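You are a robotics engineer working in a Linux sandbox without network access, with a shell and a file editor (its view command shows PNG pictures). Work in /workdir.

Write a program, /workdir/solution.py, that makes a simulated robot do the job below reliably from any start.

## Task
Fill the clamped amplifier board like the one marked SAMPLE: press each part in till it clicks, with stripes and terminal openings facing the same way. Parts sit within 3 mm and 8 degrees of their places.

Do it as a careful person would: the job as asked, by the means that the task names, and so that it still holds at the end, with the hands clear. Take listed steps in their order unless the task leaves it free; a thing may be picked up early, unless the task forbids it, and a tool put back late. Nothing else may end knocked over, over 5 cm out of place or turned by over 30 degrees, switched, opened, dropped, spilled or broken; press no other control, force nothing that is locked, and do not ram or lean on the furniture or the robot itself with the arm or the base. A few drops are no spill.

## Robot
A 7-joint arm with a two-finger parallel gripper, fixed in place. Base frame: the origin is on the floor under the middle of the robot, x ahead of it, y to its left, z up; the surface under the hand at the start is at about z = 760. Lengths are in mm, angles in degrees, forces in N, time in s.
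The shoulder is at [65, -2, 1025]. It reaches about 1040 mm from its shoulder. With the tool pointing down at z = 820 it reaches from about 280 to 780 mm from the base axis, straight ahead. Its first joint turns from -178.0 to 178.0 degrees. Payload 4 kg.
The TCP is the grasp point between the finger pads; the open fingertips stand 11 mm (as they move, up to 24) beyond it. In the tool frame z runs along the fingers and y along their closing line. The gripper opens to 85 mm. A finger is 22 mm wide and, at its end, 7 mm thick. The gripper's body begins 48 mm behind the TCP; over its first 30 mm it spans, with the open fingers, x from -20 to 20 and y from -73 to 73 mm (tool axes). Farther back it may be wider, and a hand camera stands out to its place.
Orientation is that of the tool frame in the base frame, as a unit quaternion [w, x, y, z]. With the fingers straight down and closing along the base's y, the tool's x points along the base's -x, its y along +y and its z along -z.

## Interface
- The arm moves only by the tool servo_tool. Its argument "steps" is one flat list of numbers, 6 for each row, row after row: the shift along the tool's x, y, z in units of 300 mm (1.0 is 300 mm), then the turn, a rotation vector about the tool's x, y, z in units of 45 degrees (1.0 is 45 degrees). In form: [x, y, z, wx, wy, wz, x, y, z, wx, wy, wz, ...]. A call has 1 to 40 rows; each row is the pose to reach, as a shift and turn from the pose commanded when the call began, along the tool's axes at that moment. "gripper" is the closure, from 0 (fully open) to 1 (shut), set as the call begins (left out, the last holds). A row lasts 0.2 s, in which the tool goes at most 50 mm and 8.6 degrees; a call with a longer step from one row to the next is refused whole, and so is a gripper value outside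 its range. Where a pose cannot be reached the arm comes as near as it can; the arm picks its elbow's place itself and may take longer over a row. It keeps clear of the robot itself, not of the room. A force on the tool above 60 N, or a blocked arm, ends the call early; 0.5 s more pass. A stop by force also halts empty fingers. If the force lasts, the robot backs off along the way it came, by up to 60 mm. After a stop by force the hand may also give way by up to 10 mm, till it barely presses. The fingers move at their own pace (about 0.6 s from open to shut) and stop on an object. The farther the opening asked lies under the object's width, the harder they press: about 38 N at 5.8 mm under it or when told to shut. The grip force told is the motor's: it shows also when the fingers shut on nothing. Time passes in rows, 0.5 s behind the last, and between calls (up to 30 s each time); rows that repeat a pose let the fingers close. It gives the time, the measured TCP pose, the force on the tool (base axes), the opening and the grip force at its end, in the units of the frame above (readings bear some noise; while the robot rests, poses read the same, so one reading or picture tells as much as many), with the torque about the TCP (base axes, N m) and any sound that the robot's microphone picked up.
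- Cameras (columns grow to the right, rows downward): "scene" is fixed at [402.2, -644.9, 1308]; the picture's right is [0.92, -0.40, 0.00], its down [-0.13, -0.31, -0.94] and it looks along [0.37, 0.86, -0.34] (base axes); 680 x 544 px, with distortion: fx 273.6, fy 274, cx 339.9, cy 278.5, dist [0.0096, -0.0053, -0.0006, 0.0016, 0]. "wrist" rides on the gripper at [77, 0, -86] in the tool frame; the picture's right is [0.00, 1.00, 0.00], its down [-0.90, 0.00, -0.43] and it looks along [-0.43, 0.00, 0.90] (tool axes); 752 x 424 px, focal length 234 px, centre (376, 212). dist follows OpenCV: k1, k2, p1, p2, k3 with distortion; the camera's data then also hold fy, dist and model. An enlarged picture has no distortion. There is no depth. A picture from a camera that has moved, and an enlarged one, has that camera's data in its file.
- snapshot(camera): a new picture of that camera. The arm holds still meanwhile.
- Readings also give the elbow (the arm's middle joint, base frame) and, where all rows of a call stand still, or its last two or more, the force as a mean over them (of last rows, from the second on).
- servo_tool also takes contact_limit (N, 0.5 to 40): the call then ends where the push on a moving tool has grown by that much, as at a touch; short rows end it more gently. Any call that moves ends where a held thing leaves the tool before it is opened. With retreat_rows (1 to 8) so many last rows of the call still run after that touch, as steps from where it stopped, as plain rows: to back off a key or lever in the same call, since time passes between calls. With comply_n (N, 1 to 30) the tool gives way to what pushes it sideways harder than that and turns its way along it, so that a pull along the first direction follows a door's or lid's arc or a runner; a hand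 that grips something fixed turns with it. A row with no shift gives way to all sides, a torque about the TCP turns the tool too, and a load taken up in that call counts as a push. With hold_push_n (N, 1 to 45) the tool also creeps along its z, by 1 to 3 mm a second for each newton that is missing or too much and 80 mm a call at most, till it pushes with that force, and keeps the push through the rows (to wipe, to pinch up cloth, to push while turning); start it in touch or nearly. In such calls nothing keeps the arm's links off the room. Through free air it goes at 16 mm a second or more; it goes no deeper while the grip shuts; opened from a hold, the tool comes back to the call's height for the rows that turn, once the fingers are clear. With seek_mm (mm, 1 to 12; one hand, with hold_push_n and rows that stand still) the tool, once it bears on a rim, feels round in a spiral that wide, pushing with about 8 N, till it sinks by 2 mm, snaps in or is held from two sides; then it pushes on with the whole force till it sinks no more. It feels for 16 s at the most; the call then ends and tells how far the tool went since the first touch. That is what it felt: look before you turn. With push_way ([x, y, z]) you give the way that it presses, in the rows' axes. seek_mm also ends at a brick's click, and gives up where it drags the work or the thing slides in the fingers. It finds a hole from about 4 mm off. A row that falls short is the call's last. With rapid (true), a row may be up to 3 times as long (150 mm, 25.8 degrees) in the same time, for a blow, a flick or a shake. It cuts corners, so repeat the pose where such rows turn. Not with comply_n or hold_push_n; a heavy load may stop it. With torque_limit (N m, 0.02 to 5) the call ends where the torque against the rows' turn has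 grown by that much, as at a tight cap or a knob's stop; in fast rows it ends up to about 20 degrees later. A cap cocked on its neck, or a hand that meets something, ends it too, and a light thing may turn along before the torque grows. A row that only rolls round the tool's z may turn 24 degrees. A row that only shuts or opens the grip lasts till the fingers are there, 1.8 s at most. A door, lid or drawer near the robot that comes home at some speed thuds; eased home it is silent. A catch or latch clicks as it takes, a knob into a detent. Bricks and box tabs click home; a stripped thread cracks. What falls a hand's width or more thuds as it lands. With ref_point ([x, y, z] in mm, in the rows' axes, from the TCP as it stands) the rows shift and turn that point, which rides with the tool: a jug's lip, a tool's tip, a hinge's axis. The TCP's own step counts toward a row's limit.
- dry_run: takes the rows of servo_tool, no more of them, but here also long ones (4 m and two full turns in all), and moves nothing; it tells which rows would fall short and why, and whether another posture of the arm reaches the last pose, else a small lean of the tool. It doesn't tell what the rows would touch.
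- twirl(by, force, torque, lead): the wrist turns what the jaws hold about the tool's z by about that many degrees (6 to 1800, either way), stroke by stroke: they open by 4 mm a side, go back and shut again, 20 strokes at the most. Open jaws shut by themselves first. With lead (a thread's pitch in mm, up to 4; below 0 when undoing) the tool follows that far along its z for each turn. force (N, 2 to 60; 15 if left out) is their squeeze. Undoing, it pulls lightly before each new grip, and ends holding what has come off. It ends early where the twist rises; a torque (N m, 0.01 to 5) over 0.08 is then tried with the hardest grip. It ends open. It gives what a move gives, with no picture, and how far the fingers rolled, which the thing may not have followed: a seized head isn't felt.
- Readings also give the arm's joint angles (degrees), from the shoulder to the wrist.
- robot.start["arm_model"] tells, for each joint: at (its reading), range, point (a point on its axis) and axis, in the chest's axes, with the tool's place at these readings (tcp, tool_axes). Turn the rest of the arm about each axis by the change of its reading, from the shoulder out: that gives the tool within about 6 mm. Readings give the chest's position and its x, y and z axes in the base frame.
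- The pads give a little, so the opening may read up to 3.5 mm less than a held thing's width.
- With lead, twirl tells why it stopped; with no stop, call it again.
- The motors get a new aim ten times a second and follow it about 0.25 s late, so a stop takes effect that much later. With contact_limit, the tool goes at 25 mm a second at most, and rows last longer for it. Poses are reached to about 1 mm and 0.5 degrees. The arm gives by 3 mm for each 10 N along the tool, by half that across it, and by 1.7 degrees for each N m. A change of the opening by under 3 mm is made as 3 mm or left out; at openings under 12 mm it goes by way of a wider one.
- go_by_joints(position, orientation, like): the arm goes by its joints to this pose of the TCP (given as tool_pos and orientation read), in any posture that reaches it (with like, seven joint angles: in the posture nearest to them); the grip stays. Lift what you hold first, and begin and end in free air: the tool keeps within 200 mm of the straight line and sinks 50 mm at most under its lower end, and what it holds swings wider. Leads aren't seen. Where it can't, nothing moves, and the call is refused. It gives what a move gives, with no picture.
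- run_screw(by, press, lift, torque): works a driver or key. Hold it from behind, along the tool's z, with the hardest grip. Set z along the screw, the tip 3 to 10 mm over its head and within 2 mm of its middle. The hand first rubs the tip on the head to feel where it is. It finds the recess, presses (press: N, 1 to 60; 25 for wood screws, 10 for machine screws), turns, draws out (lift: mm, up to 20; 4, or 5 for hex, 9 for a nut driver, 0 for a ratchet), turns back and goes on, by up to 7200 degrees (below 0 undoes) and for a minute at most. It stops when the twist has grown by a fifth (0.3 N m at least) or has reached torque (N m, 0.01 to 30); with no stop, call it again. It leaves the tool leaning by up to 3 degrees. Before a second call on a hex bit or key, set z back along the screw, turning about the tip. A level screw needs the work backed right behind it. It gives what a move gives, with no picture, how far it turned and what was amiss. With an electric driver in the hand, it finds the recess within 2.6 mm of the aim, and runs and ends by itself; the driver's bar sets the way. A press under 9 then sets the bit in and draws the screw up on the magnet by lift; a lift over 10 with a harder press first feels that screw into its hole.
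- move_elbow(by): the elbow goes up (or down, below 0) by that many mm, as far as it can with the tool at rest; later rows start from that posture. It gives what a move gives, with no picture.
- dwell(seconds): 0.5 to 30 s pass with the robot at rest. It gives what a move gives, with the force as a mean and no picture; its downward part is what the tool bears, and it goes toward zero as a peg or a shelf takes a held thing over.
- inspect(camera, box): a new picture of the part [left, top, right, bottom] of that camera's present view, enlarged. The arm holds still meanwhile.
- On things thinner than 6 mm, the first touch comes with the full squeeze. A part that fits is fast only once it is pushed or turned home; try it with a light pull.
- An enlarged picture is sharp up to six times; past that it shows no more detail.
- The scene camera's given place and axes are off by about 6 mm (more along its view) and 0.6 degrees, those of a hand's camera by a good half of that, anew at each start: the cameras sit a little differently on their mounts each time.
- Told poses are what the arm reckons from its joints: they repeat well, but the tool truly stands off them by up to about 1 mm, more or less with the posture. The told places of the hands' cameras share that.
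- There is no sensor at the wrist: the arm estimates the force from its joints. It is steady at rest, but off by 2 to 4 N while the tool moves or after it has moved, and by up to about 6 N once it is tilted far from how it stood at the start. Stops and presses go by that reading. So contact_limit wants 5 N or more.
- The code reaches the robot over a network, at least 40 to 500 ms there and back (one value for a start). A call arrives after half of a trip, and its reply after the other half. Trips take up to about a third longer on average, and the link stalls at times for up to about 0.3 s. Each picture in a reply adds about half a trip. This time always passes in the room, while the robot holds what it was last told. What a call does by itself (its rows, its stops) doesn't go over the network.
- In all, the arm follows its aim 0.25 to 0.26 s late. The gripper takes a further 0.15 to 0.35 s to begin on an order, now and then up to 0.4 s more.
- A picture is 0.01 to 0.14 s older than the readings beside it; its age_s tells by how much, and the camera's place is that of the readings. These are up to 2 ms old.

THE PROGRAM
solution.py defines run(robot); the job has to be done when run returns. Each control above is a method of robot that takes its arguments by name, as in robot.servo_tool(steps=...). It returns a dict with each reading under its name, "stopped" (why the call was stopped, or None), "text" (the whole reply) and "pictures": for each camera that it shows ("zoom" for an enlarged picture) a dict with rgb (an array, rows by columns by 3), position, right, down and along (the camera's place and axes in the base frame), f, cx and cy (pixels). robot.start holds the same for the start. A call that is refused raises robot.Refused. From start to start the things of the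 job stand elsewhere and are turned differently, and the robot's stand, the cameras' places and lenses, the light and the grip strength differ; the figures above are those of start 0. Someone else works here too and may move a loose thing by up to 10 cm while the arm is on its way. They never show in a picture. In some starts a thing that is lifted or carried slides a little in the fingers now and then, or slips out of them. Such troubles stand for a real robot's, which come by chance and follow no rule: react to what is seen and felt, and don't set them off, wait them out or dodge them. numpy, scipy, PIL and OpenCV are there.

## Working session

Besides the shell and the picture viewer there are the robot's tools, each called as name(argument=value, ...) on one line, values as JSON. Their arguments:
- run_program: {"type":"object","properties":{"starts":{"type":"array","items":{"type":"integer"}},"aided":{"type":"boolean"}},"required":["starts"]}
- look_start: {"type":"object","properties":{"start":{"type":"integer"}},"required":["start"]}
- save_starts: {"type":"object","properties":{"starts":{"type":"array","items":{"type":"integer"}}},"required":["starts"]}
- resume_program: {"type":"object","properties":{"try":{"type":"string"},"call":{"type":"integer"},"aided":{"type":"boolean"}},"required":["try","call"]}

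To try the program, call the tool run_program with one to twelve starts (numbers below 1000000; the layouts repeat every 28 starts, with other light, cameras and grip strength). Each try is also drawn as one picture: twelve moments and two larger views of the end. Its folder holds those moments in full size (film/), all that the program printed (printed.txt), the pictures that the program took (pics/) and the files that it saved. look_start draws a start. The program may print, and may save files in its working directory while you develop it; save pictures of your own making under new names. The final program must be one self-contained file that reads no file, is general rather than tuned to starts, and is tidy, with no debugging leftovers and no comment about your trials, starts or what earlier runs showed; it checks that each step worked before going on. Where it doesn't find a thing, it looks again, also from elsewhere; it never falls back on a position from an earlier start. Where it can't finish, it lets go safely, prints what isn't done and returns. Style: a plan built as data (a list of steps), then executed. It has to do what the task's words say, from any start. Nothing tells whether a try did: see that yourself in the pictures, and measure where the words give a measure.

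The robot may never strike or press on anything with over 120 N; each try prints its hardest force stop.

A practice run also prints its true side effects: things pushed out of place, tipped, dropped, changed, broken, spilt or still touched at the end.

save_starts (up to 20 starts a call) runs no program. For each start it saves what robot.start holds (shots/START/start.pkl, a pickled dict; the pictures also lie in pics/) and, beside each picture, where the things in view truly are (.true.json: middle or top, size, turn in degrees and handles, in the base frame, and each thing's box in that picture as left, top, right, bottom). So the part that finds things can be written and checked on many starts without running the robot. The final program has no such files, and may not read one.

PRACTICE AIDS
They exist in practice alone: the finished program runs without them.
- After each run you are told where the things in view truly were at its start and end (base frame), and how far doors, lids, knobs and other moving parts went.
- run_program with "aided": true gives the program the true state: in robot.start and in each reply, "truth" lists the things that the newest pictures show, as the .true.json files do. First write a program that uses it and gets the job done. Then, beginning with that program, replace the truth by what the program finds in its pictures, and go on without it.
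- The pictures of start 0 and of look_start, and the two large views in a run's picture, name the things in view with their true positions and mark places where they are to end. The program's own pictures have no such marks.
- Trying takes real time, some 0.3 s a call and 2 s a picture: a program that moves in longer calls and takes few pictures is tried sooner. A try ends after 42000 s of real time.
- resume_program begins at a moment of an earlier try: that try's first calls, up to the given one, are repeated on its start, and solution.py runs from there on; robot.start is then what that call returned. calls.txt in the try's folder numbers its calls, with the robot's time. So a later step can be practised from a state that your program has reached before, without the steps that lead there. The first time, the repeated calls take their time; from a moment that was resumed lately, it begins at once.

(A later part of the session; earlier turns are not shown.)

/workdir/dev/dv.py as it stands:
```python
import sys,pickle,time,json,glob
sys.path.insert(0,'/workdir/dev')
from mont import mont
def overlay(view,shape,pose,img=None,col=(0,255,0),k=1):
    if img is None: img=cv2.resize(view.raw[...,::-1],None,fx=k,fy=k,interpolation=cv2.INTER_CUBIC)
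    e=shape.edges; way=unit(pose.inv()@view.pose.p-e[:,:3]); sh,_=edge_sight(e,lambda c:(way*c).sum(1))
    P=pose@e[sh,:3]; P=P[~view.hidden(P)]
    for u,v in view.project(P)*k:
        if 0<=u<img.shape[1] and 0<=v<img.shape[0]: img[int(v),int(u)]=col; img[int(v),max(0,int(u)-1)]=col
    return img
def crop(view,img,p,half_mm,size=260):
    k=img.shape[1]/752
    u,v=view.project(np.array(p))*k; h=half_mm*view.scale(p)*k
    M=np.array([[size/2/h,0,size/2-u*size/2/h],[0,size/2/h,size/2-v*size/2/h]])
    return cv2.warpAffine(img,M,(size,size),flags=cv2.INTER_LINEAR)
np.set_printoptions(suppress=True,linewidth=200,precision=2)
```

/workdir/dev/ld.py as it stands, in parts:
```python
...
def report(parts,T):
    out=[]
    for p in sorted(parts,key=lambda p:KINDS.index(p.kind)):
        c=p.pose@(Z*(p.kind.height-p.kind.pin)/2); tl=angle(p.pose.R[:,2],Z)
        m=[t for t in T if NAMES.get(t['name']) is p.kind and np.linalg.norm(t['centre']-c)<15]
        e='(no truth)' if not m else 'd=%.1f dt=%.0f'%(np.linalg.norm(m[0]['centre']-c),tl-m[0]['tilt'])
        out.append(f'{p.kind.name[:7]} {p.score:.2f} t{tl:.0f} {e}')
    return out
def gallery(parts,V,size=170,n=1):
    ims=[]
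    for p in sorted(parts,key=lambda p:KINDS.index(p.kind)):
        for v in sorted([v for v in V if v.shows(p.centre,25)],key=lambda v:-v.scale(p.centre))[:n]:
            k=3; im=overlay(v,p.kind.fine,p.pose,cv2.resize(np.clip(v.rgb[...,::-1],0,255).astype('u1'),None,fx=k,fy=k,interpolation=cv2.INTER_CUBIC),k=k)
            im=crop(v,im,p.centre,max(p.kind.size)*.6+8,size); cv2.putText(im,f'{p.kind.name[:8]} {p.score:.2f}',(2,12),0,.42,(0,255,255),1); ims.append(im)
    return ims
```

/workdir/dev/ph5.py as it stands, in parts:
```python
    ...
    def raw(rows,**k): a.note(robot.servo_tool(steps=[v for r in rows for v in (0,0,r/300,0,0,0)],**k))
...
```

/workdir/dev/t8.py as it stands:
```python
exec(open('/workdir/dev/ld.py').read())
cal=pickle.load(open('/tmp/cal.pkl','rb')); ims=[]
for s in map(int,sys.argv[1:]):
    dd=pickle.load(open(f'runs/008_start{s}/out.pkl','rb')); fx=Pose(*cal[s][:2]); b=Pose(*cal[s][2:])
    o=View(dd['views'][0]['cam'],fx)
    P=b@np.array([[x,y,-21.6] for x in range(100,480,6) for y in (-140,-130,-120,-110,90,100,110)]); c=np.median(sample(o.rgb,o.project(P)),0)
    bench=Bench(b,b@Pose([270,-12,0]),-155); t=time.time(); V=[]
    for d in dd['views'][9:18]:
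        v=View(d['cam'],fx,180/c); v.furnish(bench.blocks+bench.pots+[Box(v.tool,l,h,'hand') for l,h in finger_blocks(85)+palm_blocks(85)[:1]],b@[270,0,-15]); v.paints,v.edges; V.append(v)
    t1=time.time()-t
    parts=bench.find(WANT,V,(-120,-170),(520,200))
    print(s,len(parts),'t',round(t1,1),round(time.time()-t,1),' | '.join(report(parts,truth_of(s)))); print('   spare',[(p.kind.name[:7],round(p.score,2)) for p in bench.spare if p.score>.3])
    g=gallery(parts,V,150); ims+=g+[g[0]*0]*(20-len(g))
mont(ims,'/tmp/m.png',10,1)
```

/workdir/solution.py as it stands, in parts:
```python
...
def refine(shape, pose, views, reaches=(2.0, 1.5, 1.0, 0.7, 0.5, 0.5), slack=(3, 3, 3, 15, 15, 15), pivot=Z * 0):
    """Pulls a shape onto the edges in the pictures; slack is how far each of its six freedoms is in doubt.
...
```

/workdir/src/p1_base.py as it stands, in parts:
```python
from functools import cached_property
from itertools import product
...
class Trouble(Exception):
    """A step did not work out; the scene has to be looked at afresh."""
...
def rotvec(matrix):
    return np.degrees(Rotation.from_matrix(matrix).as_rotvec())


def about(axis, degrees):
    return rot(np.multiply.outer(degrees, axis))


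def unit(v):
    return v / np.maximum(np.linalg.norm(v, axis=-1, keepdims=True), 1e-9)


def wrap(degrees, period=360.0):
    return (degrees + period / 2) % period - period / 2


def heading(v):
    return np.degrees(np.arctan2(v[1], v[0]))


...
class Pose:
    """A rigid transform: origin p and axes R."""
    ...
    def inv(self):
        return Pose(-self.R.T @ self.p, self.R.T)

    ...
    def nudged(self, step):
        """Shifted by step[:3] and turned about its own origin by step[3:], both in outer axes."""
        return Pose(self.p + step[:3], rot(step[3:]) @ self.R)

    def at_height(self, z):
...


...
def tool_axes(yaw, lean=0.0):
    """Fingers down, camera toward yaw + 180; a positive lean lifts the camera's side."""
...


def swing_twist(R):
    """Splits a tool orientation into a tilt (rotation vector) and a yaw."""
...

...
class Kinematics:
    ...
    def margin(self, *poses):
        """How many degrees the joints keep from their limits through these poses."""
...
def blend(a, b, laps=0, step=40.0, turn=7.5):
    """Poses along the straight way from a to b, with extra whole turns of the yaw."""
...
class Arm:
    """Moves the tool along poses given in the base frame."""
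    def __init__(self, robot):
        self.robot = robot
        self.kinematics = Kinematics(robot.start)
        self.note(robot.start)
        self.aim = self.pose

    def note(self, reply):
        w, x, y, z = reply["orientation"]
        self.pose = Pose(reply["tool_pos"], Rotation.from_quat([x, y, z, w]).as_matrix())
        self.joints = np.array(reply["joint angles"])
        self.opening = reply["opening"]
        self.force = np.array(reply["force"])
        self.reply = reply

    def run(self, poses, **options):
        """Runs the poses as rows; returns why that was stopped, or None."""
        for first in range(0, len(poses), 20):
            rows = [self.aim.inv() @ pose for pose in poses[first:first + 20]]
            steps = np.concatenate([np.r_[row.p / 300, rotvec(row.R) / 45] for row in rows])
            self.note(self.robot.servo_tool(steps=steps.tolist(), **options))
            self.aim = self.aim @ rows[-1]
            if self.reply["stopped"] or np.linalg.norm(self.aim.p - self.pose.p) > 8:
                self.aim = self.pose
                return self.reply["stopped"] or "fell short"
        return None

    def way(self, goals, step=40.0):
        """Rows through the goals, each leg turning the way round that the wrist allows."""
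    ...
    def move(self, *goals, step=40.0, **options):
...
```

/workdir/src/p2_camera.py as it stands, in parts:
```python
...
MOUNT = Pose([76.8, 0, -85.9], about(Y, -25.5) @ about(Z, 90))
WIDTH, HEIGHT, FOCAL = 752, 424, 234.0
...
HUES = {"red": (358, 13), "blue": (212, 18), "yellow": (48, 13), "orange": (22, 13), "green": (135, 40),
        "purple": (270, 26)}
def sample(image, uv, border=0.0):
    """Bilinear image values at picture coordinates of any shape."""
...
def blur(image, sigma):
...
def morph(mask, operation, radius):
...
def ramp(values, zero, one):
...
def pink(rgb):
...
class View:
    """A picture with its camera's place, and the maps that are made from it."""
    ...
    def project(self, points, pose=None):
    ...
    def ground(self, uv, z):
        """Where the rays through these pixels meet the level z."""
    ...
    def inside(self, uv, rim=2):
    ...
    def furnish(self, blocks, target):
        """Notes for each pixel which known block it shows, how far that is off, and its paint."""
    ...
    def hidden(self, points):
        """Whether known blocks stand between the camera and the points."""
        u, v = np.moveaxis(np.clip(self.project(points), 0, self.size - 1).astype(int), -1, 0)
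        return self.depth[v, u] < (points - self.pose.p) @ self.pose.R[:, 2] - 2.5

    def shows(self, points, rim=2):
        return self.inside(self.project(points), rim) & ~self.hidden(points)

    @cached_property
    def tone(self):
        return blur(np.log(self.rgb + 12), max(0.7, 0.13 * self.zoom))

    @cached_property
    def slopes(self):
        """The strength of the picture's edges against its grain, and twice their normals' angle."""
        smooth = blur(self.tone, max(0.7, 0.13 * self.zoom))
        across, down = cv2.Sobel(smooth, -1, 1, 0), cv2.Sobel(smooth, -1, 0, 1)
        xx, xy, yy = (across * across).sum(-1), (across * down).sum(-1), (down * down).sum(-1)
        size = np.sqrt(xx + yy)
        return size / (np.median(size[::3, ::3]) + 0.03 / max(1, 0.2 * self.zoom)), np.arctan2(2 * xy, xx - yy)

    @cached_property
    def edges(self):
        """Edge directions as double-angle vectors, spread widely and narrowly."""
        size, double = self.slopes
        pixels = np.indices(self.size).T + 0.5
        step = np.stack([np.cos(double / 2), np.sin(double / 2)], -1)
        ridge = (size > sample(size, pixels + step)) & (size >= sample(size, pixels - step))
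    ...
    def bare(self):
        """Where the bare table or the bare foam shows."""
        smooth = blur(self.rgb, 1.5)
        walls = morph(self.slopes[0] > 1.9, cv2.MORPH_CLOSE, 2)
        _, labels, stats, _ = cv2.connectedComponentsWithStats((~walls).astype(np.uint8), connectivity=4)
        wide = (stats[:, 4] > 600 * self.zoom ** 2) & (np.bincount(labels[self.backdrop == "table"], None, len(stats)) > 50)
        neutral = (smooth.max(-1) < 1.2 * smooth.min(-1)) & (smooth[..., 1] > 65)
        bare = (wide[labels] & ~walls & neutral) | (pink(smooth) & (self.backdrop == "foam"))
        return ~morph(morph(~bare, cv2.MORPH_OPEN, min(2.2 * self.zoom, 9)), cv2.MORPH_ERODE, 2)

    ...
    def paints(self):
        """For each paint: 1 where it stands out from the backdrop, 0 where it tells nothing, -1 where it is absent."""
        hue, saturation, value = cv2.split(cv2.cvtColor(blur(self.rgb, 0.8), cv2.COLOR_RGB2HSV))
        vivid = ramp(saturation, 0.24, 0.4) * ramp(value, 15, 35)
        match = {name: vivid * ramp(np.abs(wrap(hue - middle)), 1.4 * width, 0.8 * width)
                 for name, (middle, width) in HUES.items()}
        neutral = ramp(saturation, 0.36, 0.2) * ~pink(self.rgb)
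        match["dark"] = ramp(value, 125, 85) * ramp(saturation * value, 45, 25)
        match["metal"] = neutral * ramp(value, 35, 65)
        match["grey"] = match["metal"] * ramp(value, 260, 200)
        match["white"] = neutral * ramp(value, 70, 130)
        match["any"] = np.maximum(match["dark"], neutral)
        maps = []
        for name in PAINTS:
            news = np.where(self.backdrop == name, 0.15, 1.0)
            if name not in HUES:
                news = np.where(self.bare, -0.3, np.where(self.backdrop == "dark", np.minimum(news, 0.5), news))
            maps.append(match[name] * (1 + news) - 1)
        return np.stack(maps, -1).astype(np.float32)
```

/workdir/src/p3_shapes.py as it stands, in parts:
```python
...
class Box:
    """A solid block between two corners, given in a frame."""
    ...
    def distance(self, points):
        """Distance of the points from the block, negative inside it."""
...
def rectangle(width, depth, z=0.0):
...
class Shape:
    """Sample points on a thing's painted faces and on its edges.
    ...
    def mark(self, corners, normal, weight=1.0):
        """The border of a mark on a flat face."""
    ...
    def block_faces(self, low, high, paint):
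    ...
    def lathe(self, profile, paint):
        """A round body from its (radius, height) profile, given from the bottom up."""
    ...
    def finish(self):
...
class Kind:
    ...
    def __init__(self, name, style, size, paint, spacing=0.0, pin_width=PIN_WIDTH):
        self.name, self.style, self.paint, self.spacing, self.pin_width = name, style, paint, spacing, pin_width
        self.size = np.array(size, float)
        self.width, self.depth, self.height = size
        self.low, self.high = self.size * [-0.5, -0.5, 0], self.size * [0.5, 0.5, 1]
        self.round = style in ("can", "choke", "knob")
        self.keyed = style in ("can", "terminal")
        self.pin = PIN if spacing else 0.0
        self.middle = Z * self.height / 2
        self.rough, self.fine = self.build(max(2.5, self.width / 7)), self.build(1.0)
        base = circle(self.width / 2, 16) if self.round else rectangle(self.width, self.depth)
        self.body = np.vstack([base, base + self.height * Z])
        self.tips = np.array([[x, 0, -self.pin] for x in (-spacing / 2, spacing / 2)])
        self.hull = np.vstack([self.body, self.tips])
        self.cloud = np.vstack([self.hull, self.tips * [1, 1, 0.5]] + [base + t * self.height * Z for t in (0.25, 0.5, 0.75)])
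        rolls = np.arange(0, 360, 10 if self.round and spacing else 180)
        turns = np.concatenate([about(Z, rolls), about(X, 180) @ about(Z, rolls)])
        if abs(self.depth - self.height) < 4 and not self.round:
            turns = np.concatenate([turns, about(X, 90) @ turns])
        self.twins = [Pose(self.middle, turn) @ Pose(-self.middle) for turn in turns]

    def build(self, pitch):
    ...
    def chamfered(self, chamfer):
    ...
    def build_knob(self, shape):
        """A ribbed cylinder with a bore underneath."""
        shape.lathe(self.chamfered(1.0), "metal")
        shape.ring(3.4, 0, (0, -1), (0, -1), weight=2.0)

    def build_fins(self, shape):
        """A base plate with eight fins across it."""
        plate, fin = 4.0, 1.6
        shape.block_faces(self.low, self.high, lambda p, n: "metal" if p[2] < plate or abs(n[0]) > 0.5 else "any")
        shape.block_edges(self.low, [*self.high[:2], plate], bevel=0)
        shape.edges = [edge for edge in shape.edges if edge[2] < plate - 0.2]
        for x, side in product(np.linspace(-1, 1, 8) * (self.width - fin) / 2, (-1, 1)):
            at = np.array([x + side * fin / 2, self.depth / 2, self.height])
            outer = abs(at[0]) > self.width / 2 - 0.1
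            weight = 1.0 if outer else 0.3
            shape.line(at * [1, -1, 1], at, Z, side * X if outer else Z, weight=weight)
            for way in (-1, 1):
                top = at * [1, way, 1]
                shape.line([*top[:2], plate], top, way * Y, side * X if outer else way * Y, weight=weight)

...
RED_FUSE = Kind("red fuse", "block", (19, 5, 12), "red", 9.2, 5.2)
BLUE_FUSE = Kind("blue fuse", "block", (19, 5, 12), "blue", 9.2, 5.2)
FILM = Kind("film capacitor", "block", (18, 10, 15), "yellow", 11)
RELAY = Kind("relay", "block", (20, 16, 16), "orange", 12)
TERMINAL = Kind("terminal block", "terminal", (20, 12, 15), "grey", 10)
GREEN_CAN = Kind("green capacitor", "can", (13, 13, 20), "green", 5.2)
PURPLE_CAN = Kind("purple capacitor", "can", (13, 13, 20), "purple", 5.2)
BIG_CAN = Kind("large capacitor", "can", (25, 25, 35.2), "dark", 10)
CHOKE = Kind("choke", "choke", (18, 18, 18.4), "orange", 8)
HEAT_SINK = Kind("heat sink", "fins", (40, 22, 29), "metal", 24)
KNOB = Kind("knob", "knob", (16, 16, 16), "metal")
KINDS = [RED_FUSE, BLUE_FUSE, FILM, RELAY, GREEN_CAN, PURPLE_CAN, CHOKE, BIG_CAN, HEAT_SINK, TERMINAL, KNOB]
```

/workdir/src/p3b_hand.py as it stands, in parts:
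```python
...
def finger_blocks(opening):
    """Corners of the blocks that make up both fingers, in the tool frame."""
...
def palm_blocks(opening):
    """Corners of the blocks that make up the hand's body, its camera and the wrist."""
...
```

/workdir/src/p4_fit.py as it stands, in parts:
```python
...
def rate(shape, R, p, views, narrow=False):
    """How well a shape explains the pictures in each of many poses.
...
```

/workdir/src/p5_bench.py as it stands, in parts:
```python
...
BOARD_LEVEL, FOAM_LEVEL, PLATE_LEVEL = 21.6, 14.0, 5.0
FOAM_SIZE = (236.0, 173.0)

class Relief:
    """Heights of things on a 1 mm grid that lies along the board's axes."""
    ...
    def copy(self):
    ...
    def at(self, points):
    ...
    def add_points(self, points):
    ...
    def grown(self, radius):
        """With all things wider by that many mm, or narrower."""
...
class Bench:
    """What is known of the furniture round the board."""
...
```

View /tmp/m.png

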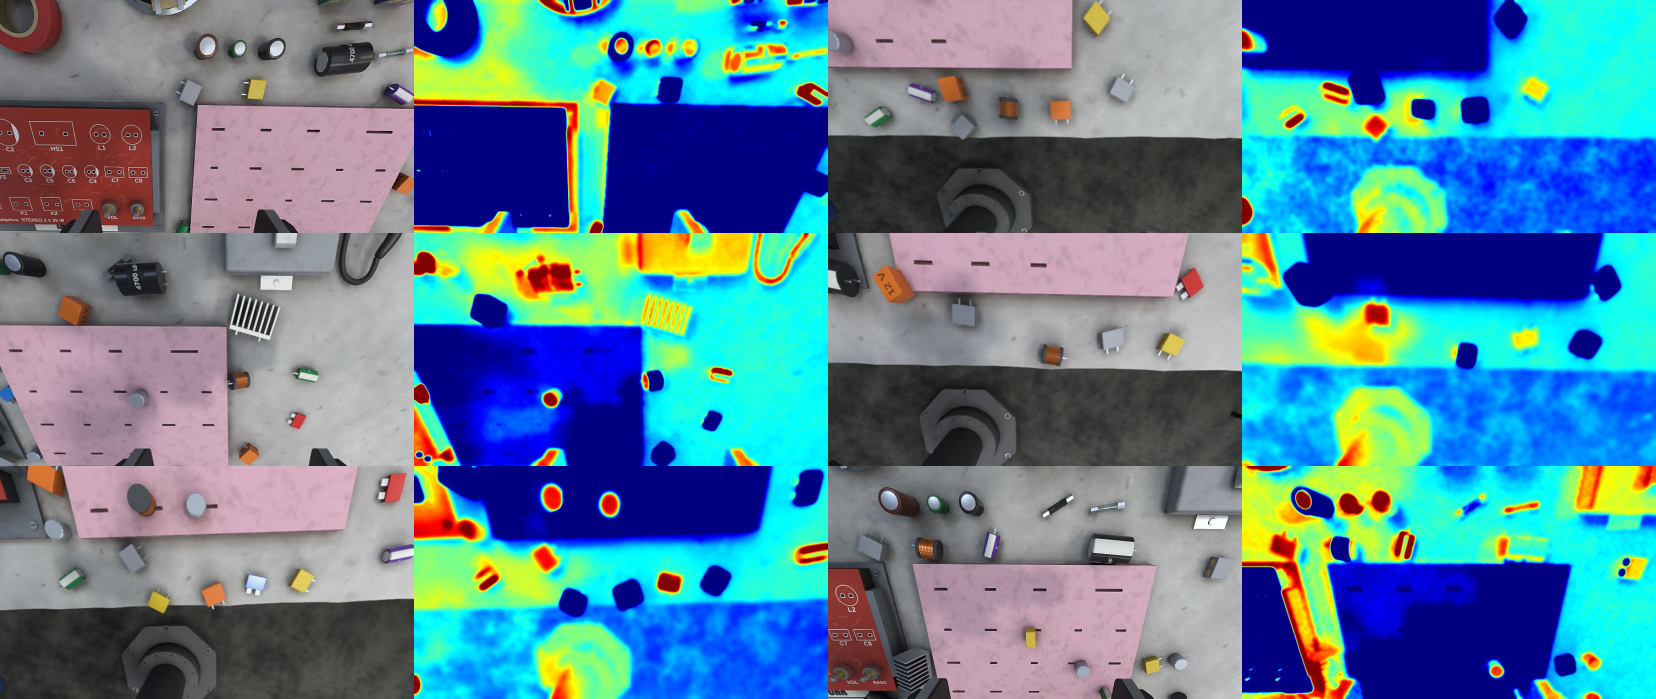

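```bash
cd /workdir; python - <<'E'
p='/workdir/src/p2_camera.py'; s=open(p).read()
s=s.replace('''    @cached_property
    def bare(self):''','''    @cached_property
    def bluish(self):
        """How much bluer than the table round about a pixel is, from 0 to 1."""
        smooth = blur(self.rgb + 12, 0.9 * self.zoom)
        blue = np.log(smooth[..., 2] / smooth[..., 0])
        table = (np.abs(blue) < 0.16) & (smooth[..., 1] > 95) & (self.backdrop == "table")
        coded = np.clip(128 + 600 * np.where(table, blue, 0.02), 0, 255).astype(np.uint8)
        around = (cv2.medianBlur(coded, min(int(48 * self.zoom) | 1, 251)) - 128.0) / 600
        return ramp(blue - around, 0.01, 0.05)

    @cached_property
    def bare(self):''')
s=s.replace('''        bare = (wide[labels] & ~walls & neutral) |''','''        bare = (wide[labels] & ~walls & neutral & (self.bluish < 0.9)) |''')
s=s.replace('''match["metal"] * ramp(value, 260, 200)''','''match["metal"] * self.bluish''')
s=s.replace('''            if name not in HUES:
                news = np.where(self.bare, -0.3, np.where(self.backdrop == "dark", np.minimum(news, 0.5), news))
''','''            if name not in HUES:
                news = np.where(self.backdrop == "dark", np.minimum(news, 0.5), news)
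                news = np.where(self.bare, 0.5 if name == "grey" else -0.3, news)
''')
open(p,'w').write(s)
p='/workdir/src/p3_shapes.py'; s=open(p).read()
s=s.replace('''shape.lathe(self.chamfered(1.0), "metal")''','''shape.lathe(self.chamfered(1.0), "grey")''').replace('''(16, 16, 16), "metal")''','''(16, 16, 16), "grey")''')
s=s.replace('''        shape.block_faces(self.low, self.high, lambda p, n: "metal" if p[2] < plate or abs(n[0]) > 0.5 else "any")
''','''        pitch = (self.width - fin) / 7

        def paint(point, normal):
            aside = abs(wrap(point[0] - pitch / 2, pitch))
            if point[2] < plate or abs(normal[0]) > 0.5 or (shape.pitch < 2 and aside < 0.7):
                return "metal"
            return "dark" if shape.pitch < 2 and aside > 1.7 else "any"
        shape.block_faces(self.low, self.high, paint)
''')
s=s.replace('''        self.twins = [Pose(self.middle, turn) @ Pose(-self.middle) for turn in turns]
''','''        slips = np.arange(-6, 6.1, 1) if style == "fins" else [0]
        self.twins = [Pose(self.middle + slip * X, turn) @ Pose(-self.middle) for turn in turns for slip in slips]
''')
open(p,'w').write(s)
p='/workdir/dev/ld.py'; s=open(p).read()
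s=s.replace("        out.append(f'{p.kind.name[:7]} {p.score:.2f} t{tl:.0f} {e}')","        if p.score<.6 or (not m and p.kind not in (KNOB,BIG_CAN)) or (m and (np.linalg.norm(m[0]['centre']-c)>3 or abs(tl-m[0]['tilt'])>6)): out.append(f'{p.kind.name[:7]} {p.score:.2f} t{tl:.0f} {e}')")
open(p,'w').write(s)
p='/workdir/dev/t8.py'; s=open(p).read()
s=s.replace("round(p.score,2)) for p in bench.spare if p.score>.3","round(float(p.score),2)) for p in bench.spare if p.score>.4").replace("g=gallery(parts,V,150); ims+=g+[g[0]*0]*(20-len(g))","g=gallery([p for p in parts if p.kind in (KNOB,TERMINAL,HEAT_SINK,BIG_CAN)],V,150); ims+=g+[g[0]*0]*(7-len(g))+[cv2.resize(o.raw[100:330,400:700,::-1],(150,150))]").replace("'/tmp/m.png',10,1","'/tmp/m.png',8,1")
open(p,'w').write(s)
E
python dev/t8.py 0 1 2 3 4 5
```

```text
0 19 t 1.9 12.0 green c 0.61 t90 d=6.0 dt=-0 | termina 0.54 t91 d=1.0 dt=1
   spare [('termina', 0.46), ('knob', 0.48)]
1 19 t 1.5 12.5 large c 0.61 t90 d=1.9 dt=-8 | knob 0.46 t1 (no truth) | knob 0.44 t1 (no truth)
   spare []
2 19 t 1.5 11.3 termina 0.54 t90 d=0.9 dt=0 | knob 0.46 t1 (no truth)
   spare [('knob', 0.45)]
3 18 t 1.4 13.0 blue fu 0.60 t90 d=0.5 dt=0 | green c 0.54 t115 d=0.8 dt=-3 | large c 0.58 t90 d=1.0 dt=0 | knob 0.49 t1 (no truth)
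   spare [('red fus', 0.41)]
4 18 t 1.5 13.8 termina 0.58 t91 d=0.5 dt=1 | knob 0.46 t0 (no truth)
   spare [('knob', 0.44)]
5 19 t 1.4 11.1 knob 0.48 t1 (no truth)
   spare [('large c', 0.46)]
```

View /tmp/m.png

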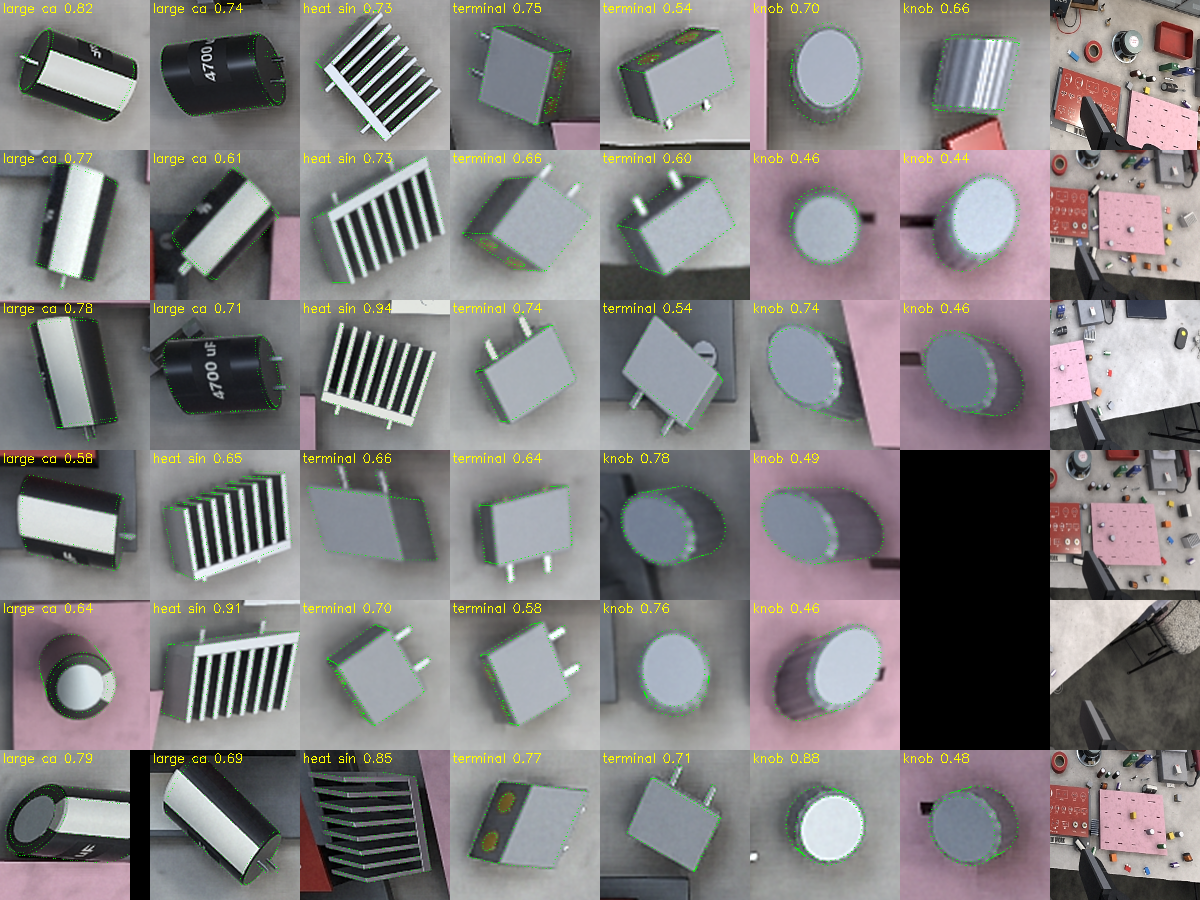

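```bash
cd /workdir
python - <<'E'
p='/workdir/src/p2_camera.py'; s=open(p).read()
s=s.replace('''        match["any"] = np.maximum(match["dark"], neutral)
''','''        match["any"] = 1 - vivid * ramp(value, 60, 100) * ~pink(self.rgb)
''')
s=s.replace('''            maps.append(match[name] * (1 + news) - 1)
''','''            if name == "any":
                news = 0.3 + 0.4 * news
            maps.append(match[name] * (1 + news) - 1)
''')
open(p,'w').write(s)
p='/workdir/src/p3_shapes.py'; s=open(p).read()
s=s.replace('''        shape.lathe(self.chamfered(1.0), "grey")
''','''        def paint(point, normal):
            if normal[2] < -0.9 and np.hypot(*point[:2]) < 3:
                return "dark"
            return "grey" if abs(normal[2]) > 0.9 else "any"
        shape.lathe(self.chamfered(1.0), paint)
''')
s+='''

class Place:
    """A place on the board's drawing, and the kinds of parts that fit its holes."""

    def __init__(self, name, x, y, *kinds):
        self.name, self.at, self.kinds = name, Pose([x, y, KNOB_SEAT if KNOB in kinds else 0]), kinds


KNOB_SEAT = 10.5
FUSES, SLIM_CANS = (RED_FUSE, BLUE_FUSE), (GREEN_CAN, PURPLE_CAN)
PLACES = [Place("C1", -82, 45, BIG_CAN), Place("C2", -42, 45, BIG_CAN), Place("HS1", 7, 45, HEAT_SINK),
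          Place("L1", 54, 45, CHOKE), Place("L2", 86, 45, CHOKE),
          Place("F1", -88, 3, *FUSES), Place("F2", -60, 3, *FUSES),
          Place("C3", -33, 3, *SLIM_CANS), Place("C5", -9, 3, *SLIM_CANS), Place("C6", 15, 3, *SLIM_CANS),
          Place("C4", 39, 3, *SLIM_CANS), Place("C7", 64, 3, FILM), Place("C8", 90, 3, FILM),
          Place("J1", -86, -40, TERMINAL), Place("K1", -50, -40, RELAY), Place("K2", -14, -40, RELAY),
          Place("J2", 22, -40, TERMINAL), Place("VOL", 56, -40, KNOB), Place("BASS", 88, -40, KNOB)]
HOLES = np.array([place.at.p + tip * [1, 1, 0] for place in PLACES if KNOB not in place.kinds
                  for tip in place.kinds[0].tips])
'''
open(p,'w').write(s)
E
cat >> src/p3b_hand.py <<'E'


def hand_boxes(tool, opening):
    return [Box(tool, low, high, "hand") for low, high in finger_blocks(opening) + palm_blocks(opening)[:1]]


def surface(blocks, pitch):
    """Points on the blocks' faces, each followed by its face's normal."""
    rows = []
    for low, high in blocks:
        low, high = np.minimum(low, high), np.maximum(low, high)
        lines = [np.linspace(a, b, int(np.ceil((b - a) / pitch)) + 1) for a, b in zip(low, high)]
        for axis, (side, level) in product(range(3), ((-1, low), (1, high))):
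            face = np.meshgrid(*lines[:axis], level[axis], *lines[axis + 1:])
            points = np.stack(face, -1).reshape(-1, 3)
            rows.append(np.hstack([points, np.tile(side * np.eye(3)[axis], (len(points), 1))]))
    return np.vstack(rows)


@cache
def hand_surfaces(opening):
    """The surfaces of the fingers' ends, and of the rest of the hand."""
    blocks = finger_blocks(opening)
    return surface(blocks[:4], 2.0), surface(blocks[4:] + palm_blocks(opening), 12.0)


def undersides(R, opening):
    """Points of both surfaces that face down when the tool has these axes, from the TCP."""
    return [rows[rows[:, 3:] @ R[2] < -0.05, :3] @ R.T for rows in hand_surfaces(round(opening))]
E
sed -i 's/from functools import cached_property/from functools import cache, cached_property/' src/p1_base.py
cat > src/p5b_setup.py <<'E'


# ---------------------------------------------------------------- finding the furniture

TABLE_GUESS = 760.0


def outline(width, depth):
    shape = Shape(4.0)
    shape.mark(rectangle(width, depth), Z)
    return shape.finish()


def white_balance(view):
    """Gains that make the bright, pale table neutral."""
    colours = blur(view.raw.astype(np.float32), 2).reshape(-1, 3)
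    pale = colours[(colours.min(1) > 0.8 * colours.max(1)) & (colours.max(1) < 245)]
    table = np.median(pale[pale[:, 1] >= np.percentile(pale[:, 1], 70)], 0)
    return table[1] / table


def slabs(view, colour, z, size):
    """Poses of the level slabs of about that size whose colour shows in the picture, x along their length."""
    grid = Pose([-1100, -1100, z]) @ (2.0 * np.indices((1100, 1100)).T @ np.eye(2, 3))
    ahead = (grid - view.pose.p) @ view.pose.R[:, 2] > 10
    mask = colour(sample(blur(view.rgb, 0.7), view.project(grid))) & ahead
    mask = morph(morph(mask, cv2.MORPH_CLOSE, 6), cv2.MORPH_OPEN, 3)
    found = []
    for contour in cv2.findContours(mask.astype(np.uint8), cv2.RETR_EXTERNAL, cv2.CHAIN_APPROX_NONE)[0]:
        middle, sides, turn = cv2.minAreaRect(contour)
        if np.abs(2 * np.sort(sides)[::-1] / size - 1).max() < 0.2 and cv2.contourArea(contour) > 0.5 * np.prod(sides):
            found.append(Pose([*(2 * np.array(middle) - 1100), z], about(Z, turn + 90 * (sides[0] < sides[1]))))
    return found


def facing_along(pose, way):
    """The slab's pose, turned half round if its x points against that way."""
    return pose if pose.R[:, 0] @ way > 0 else pose @ Pose(R=about(Z, 180))


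def match_holes(view, board):
    """Pixels of the board's holes in a picture, and the holes' numbers."""
    scale, red = view.scale(board.p), view.rgb[..., 0]
    around = cv2.morphologyEx(red, cv2.MORPH_CLOSE, np.ones((int(5 * scale) | 1,) * 2))
    _, _, stats, centres = cv2.connectedComponentsWithStats((red < 0.5 * around).astype(np.uint8))
    area = stats[:, 4] / scale ** 2
    pixels = centres[(area > 3) & (area < 30) & (stats[:, 4] > 0.4 * stats[:, 2] * stats[:, 3])
                     & view.inside(centres, 4 * scale)] + 0.5
    spots = board.inv() @ view.ground(pixels, board.p[2])
    pairs = np.zeros(0, int)
    for turn, stretch in product(np.arange(-5, 6), (0.97, 1, 1.03)):
        shifts = (HOLES - stretch * (spots @ about(Z, turn))[:, None]).reshape(-1, 3)
        near = np.flatnonzero(np.abs(shifts).max(1) < 20)
        if len(near):
            group = max(cKDTree(shifts[near]).query_ball_point(shifts[near], 1.5), key=len)
            pairs = max(pairs, near[group], key=len)
    spot, hole = np.divmod(pairs, len(HOLES))
    return pixels[spot], hole


def calibrate(views, board):
    """How the camera really sits on its mount, and the board's pose, from pictures of the board's holes."""
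    matches = [(view, *match_holes(view, board)) for view in views]
    matches = [match for match in matches if len(match[2]) >= 12]
    if len(matches) < 5:
        raise Trouble("the board's holes are not to be seen")

    def poses(x):
        return Pose().nudged(x[:6]), board.nudged(np.r_[x[6:9], 0, 0, x[9]])

    def misfit(x):
        correction, placed = poses(x)
        terms = [x[:6] / [4, 4, 4, 0.5, 0.5, 0.5]]
        for (view, pixels, holes), slip in zip(matches, x[10:].reshape(-1, 6)):
            seen = view.project(placed @ HOLES[holes], view.tool.nudged(slip) @ MOUNT @ correction)
            terms += [(seen - pixels).ravel() / view.scale(placed.p) / 0.15, slip / [0.3, 0.3, 0.3, 0.05, 0.05, 0.05]]
        return np.concatenate(terms)
    return poses(least_squares(misfit, np.zeros(10 + 6 * len(matches)), loss="soft_l1").x)


def table_edge(board, views):
    """Where the table ends in front, as y in the board's frame."""
    ys = np.arange(-100, -260, -1.0)
    points = board @ np.stack(np.broadcast_arrays(np.arange(150, 400, 5.0), ys[:, None], -BOARD_LEVEL), -1)
    light = sum(sample(view.rgb[..., 1], view.project(points)) * view.shows(points) for view in views)
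    light = np.median(light / np.maximum(sum(view.shows(points) for view in views), 1), axis=1)
    return ys[np.argmax(np.r_[light[:-1] < 0.6 * np.percentile(light[:40], 70), True])]


def find_slots(view, foam):
    """The open slots in the foam, as their middles and lengths."""
    step = 0.25
    xs, ys = (np.arange(6 - size / 2, size / 2 - 6, step) for size in FOAM_SIZE)
    points = foam @ np.stack(np.broadcast_arrays(xs, ys[:, None], 0), -1)
    top = sample(view.rgb, view.project(points))
    red, clear = top[..., 0], view.shows(points, 4)
    around = cv2.morphologyEx(red, cv2.MORPH_CLOSE, np.ones((29, 1)))
    _, _, stats, centres = cv2.connectedComponentsWithStats(((red < 0.68 * around) & clear).astype(np.uint8))
    slots = []
    for (left, upper, length, width, area), centre in zip(stats[1:], centres[1:]):
        window = np.s_[max(upper - 10, 0):upper + width + 10, max(left - 10, 0):left + length + 10]
        rim = np.ones(red[window].shape, bool)
        rim[5:-5, 5:-5] = False
        if 7 < length * step < 32 and 2 < area / length * step < 4.2 and width * step < 5 \
                and (pink(top[window]) & clear[window])[rim].mean() > 0.93:
            slots.append((foam @ [xs[0] + centre[0] * step, ys[0] + centre[1] * step, 0], length * step))
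    return slots


def read_sample(views, frame):
    """For each place, the kind of part on the sample and its pose on the board, and how well they match."""
    result = []
    for place in PLACES:
        options = []
        for kind, turn in product(place.kinds, (0, 180) if place.kinds[0].keyed else (0,)):
            seat = place.at @ Pose(R=about(Z, turn))
            pose = refine(kind.fine, frame @ seat, views, (1.5, 1.5, 1, 0.01, 0.01, 0.01))[0]
            evidence, match = rate(kind.fine, pose.R[None], pose.p[None], views, True)
            options.append((evidence[0], match[0], kind, seat))
        result.append(max(options, key=lambda option: option[0])[1:])
    return result


def clutter_relief(bench, views, parts):
    """The furniture, and all space behind and beside the foam that the pictures do not show to be empty."""
    step, ceiling = 3, 150
    xs, ys, zs = np.arange(-330, 700, step), np.arange(bench.edge + 8, 400, step), np.arange(2, ceiling, 5.0)
    grid = bench.base @ np.stack(np.broadcast_arrays(xs, ys[:, None], 0.0), -1)
    beyond = bench.foam.inv() @ grid - [*np.divide(FOAM_SIZE, 2), 0]
    doubtful = (beyond[..., :2].max(-1) > 6) & ((ys[:, None] > 80) | (xs > 150))
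    columns = np.nonzero(doubtful)
    voxels = grid[columns][:, None] + zs[:, None] * Z
    needed = np.tile(np.where(zs < 40, 2, 1), (len(voxels), 1))
    for view in views:
        left = np.nonzero(needed > 0)
        uv = view.project(voxels[left])
        u, v = np.clip(uv, 0, view.size - 1).astype(int).T
        needed[left] -= view.inside(uv) & view.bare[v, u] & (view.backdrop[v, u] != "hand")
    for part in parts:
        near = np.linalg.norm(voxels[:, 0] - part.centre, axis=1) < 60
        needed[near] *= part.kind.box(part.pose).distance(voxels[near] * [1, 1, 0] + part.centre * Z) > 5
    heights = np.zeros(doubtful.shape, np.float32)
    heights[columns] = (np.cumprod(needed > 0, axis=1) * (zs + 4)).max(1)
    heights = cv2.morphologyEx(heights, cv2.MORPH_OPEN, np.ones((2, 2)))
    heights[heights > ceiling - 5] = 260
    relief = bench.relief.copy()
    relief.add_points(grid.reshape(-1, 3) + heights.reshape(-1, 1) * Z)
    relief.heights = cv2.morphologyEx(relief.heights, cv2.MORPH_CLOSE, np.ones((step, step)))
    return relief
E
cat > src/p6_eyes.py <<'E'


# ---------------------------------------------------------------- looking

TRAVEL = 105.0


class Hand:
    """The arm with its camera, moving over the bench."""

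    def __init__(self, robot):
        self.robot, self.arm = robot, Arm(robot)
        self.correction, self.balance = Pose(), 1.0
        self.bench = self.obstacles = None
        self.table = TABLE_GUESS

    def picture(self, target=None, half=None, blocks=()):
        """A picture from where the camera is, enlarged to `half` mm round the target."""
        if target is None:
            return View(self.robot.snapshot(camera="wrist")["pictures"]["wrist"], self.correction, self.balance)
        local = (self.arm.pose @ MOUNT @ self.correction).inv() @ target
        size = np.array([WIDTH, HEIGHT])
        reach = np.round(size / 2 * np.clip(half * FOCAL / max(local[2], 1) / (HEIGHT / 2), 1 / 6, 1))
        middle = np.round(np.clip(local[:2] / max(local[2], 1) * FOCAL + size / 2, reach, size - reach))
        box = np.r_[middle - reach, middle + reach].astype(int).tolist()
        view = View(self.robot.inspect(camera="wrist", box=box)["pictures"]["zoom"], self.correction, self.balance)
        self.arm.adjust(view.tool)
        furniture = self.bench.blocks + self.bench.pots if self.bench else []
        return view.furnish([*furniture, *blocks, *hand_boxes(view.tool, self.arm.opening)], target)

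    def clear(self, tool, opening=85.0, gap=8.0):
        """Whether the hand keeps that far above all obstacles."""
        points = np.vstack(undersides(tool.R, opening)) + tool.p
        return self.obstacles is None or (points[:, 2] - self.obstacles.at(points)).min() > gap

    def travel(self, goal, **options):
        """Goes up, over and down to the goal."""
        here = self.arm.aim
        for height in self.table + TRAVEL + np.array([0, 30, 70, 120]):
            over = [pose.at_height(max(height, pose.p[2])) for pose in (here, goal)]
            if all(self.clear(pose, self.arm.opening, 15) for pose in blend(*over)[:-1]):
                break
        legs = [pose for pose, end in zip(over, (here, goal)) if pose.p[2] > end.p[2] + 1]
        self.arm.move(*legs, goal, **options)

    def viewpoint(self, target, eye):
        """A tool pose that shows the target from about there, with little turning."""
        outward = unit(eye * [1, 1, 0])
        present = swing_twist(self.arm.aim.R)[1]
        for retreat in range(0, 200, 20):
            spot = eye + retreat * (0.5 * Z - outward)
            options = []
            for turn, lean, nod in product(range(-180, 180, 30), (0, 15, 30), (0, 15, -15)):
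                R = about(np.cross(outward, Z), lean) @ tool_axes(present + turn, nod)
                tool = Pose(spot - R @ MOUNT.p, R)
                x, y, z = (tool @ MOUNT).inv() @ target
                if z > 0 and abs(x) < 1.05 * z and -0.68 * z < y < 0.02 * z:
                    options.append((abs(turn) + 2 * lean + 2 * abs(nod), tool))
            for _, tool in sorted(options, key=lambda option: option[0])[:25]:
                if tool.p[2] > self.table + 80 and self.clear(tool, gap=20) and self.arm.kinematics.margin(tool) > 8:
                    return tool
        raise Trouble("a place is out of the camera's reach")

    def look(self, target, eye, half, blocks=()):
        goal = self.viewpoint(target, eye)
        if all(self.clear(pose, gap=15) for pose in blend(self.arm.aim, goal)):
            self.arm.move(goal, gripper=0.0)
        else:
            self.travel(goal, gripper=0.0)
        return self.picture(target, half, blocks)

    def aim_camera(self, eye, turn, lean, roll=0.0):
        """Takes the camera to a point, turned by `turn` from the side away from the robot."""
        R = tool_axes(heading(eye) + 180 + turn, lean) @ about(X, roll)
        goal = Pose(eye - R @ MOUNT.p, R)
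        if self.arm.kinematics.margin(goal) < 4:
            return False
        self.arm.move(goal, gripper=0.0)
        return True

    def overview(self):
        """Rough poses of the foam, the board beside it and the sample, from high above."""
        for turn, reach in product((0, -30, 30, -70, 70, -110, 110), (540, 440)):
            azimuth = heading(self.robot.start["tool_pos"]) + turn
            if not self.aim_camera(about(Z, azimuth) @ [reach, 0, self.table + 440], 0, 35):
                continue
            picture = self.robot.snapshot(camera="wrist")["pictures"]["wrist"]
            self.balance = white_balance(View(picture))
            view = View(picture, balance=self.balance)
            foams = slabs(view, pink, self.table + FOAM_LEVEL, FOAM_SIZE)
            boards = slabs(view, crimson, self.table + BOARD_LEVEL, BOARD_SIZE)
            if foams and len(boards) > 1:
                board, model = sorted(boards, key=lambda pose: np.linalg.norm(pose.p - foams[0].p))[:2]
                return [facing_along(pose, foams[0].p - board.p) for pose in (foams[0], board, model)]
        raise Trouble("the foam and the two boards are not to be seen")

    def learn_bench(self):
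        """Measures the camera's mount and the furniture; returns the sample's rough pose."""
        foam, board, model = self.overview()
        views = []
        for turn, lean, roll in ((90, 0, 0), (70, 25, -20), (0, 0, 0), (0, 40, 0), (-20, 20, 25), (-90, 0, 0),
                                 (-90, 45, 0), (-110, -15, 0), (-160, 0, 0)):
            R = tool_axes(heading(board.p) + 180 + turn, lean) @ about(X, roll)
            if self.aim_camera(board.p - 215 * R @ about(Y, -8) @ Z, turn, lean, roll):
                views.append(self.picture(board.p, 105))
        self.correction, board = calibrate(views, board)
        self.table = board.p[2] - BOARD_LEVEL
        self.bench = Bench(board, foam, -300)
        views = [self.look(foam @ [0, y, 0], foam @ [x, y, 240], 125) for x, y in ((-40, -90), (40, -20))]
        self.bench = Bench(board, self.fit_foam(views, (12, 6, 3, 1.5, 1)), table_edge(board, views))
        return model.at_height(board.p[2])

    def fit_foam(self, views, reaches):
        return refine(outline(*FOAM_SIZE), self.bench.foam, views, (20, 20, 0.01, 0.01, 0.01, 5), reaches=reaches)[0]

    def learn_sample(self, model):
        """The kind and the seat that the sample shows for each place."""
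        self.obstacles = Relief(self.bench.board, self.table + 60).grown(0)
        views = [self.look(model @ [x, 0, 10], model @ eye, 70)
                 for x, eye in ((-45, [-45, 0, 230]), (45, [45, 0, 230]), (45, [60, -120, 190]), (-45, [-20, -120, 190]))]
        model = refine(outline(*BOARD_SIZE), model, views, (20, 20, 0.01, 0.01, 0.01, 5), reaches=(10, 5, 3, 1.5, 1))[0]
        readings = [read_sample(views, model @ Pose(R=about(Z, turn))) for turn in (0, 180)]
        return max(readings, key=lambda reading: sum(match for match, _, _ in reading))

    def survey(self, blocks=()):
        """Pictures of all the table round the foam."""
        views = []
        for row, y in enumerate((-120, 0, 120)):
            for x in (-170, -55, 60, 175)[::1 - 2 * (row % 2)]:
                foam = self.bench.foam
                views.append(self.look(foam @ [0.85 * x, 0.8 * y + 10, -10], foam @ [x, y, 225], 130, blocks))
        return views
E
python - <<'E'
p='/workdir/src/p5_bench.py'; s=open(p).read()
s=s.replace("FOAM_SIZE = (236.0, 173.0)","BOARD_SIZE, FOAM_SIZE = (210.0, 140.0), (236.0, 173.0)")
open(p,'w').write(s)
p='/workdir/src/p1_base.py'; s=open(p).read()
s=s.replace('''        self.note(robot.start)
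        self.aim = self.pose
''','''        self.bias = np.zeros(3)
        self.note(robot.start)
        self.aim = self.pose
''').replace('''Pose(reply["tool_pos"], Rotation''','''Pose(reply["tool_pos"] + self.bias, Rotation''')
s=s.replace('''    def run(self, poses''','''    def adjust(self, seen):
        """Takes in the tool's pose as a picture's data tell it, which is finer than the readings."""
        self.bias += 0.1 * (seen.p - self.pose.p)
        if np.linalg.norm(self.force) < 5:
            self.aim = self.aim.nudged(0.25 * np.r_[seen.p - self.aim.p, rotvec(seen.R @ self.aim.R.T)])
        self.pose = seen

    def run(self, poses''')
s=s.replace("range(0, len(poses), 20)","range(0, len(poses), 40)").replace("poses[first:first + 20]","poses[first:first + 40]")
open(p,'w').write(s)
E
grep -n "20" src/p1_base.py
cat > dev/ex5.py <<'E'
import pickle,time
def run(robot):
    h=Hand(robot); log=[]; orig=h.picture; stage=['bench']
    def pic(*a,**k):
        v=orig(*a,**k); log.append(dict(stage=stage[0],rgb=v.raw,f=v.f,centre=v.centre,tool=(v.tool.p,v.tool.R),target=a[0] if a else None,joints=h.arm.joints)); return v
    h.picture=pic
    t=time.time(); model=h.learn_bench(); b=h.bench
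    stage[0]='sample'; S=h.learn_sample(model)
    stage[0]='survey'; V=h.survey()
    stage[0]='slots'; v=h.look(b.foam.p,b.foam@[0,0,230],95)
    pk=lambda p:(p.p,p.R)
    pickle.dump(dict(log=log,fix=pk(h.correction),balance=h.balance,board=pk(b.board),foam=pk(b.foam),edge=b.edge,model=pk(model),start={k:robot.start[k] for k in robot.start if k!='pictures'}),open('out.pkl','wb'))
    print(len(log),b.board.p.round(1),round(heading(b.board.R[:,0]),1),(b.board.inv()@b.foam.p).round(1),b.edge,''.join(k.name[0]+('-' if s.R[0,0]<0 else '') for m,k,s in S),round(min(m for m,_,_ in S),2),len(find_slots(v,b.foam)),round(time.time()-t))
E
cat > dev/build.sh <<'E'
#!/bin/bash
cd /workdir; cat $(ls src/p*.py | LC_ALL=C sort) "$@" > solution.py; python -c "import ast;ast.parse(open('solution.py').read())"
E
chmod +x dev/build.sh; ls src/p*.py | LC_ALL=C sort; dev/build.sh dev/ex5.py
```

```text
src/p1_base.py
src/p2_camera.py
src/p3_shapes.py
src/p3b_hand.py
src/p4_fit.py
src/p5_bench.py
src/p5b_setup.py
src/p6_eyes.py
```

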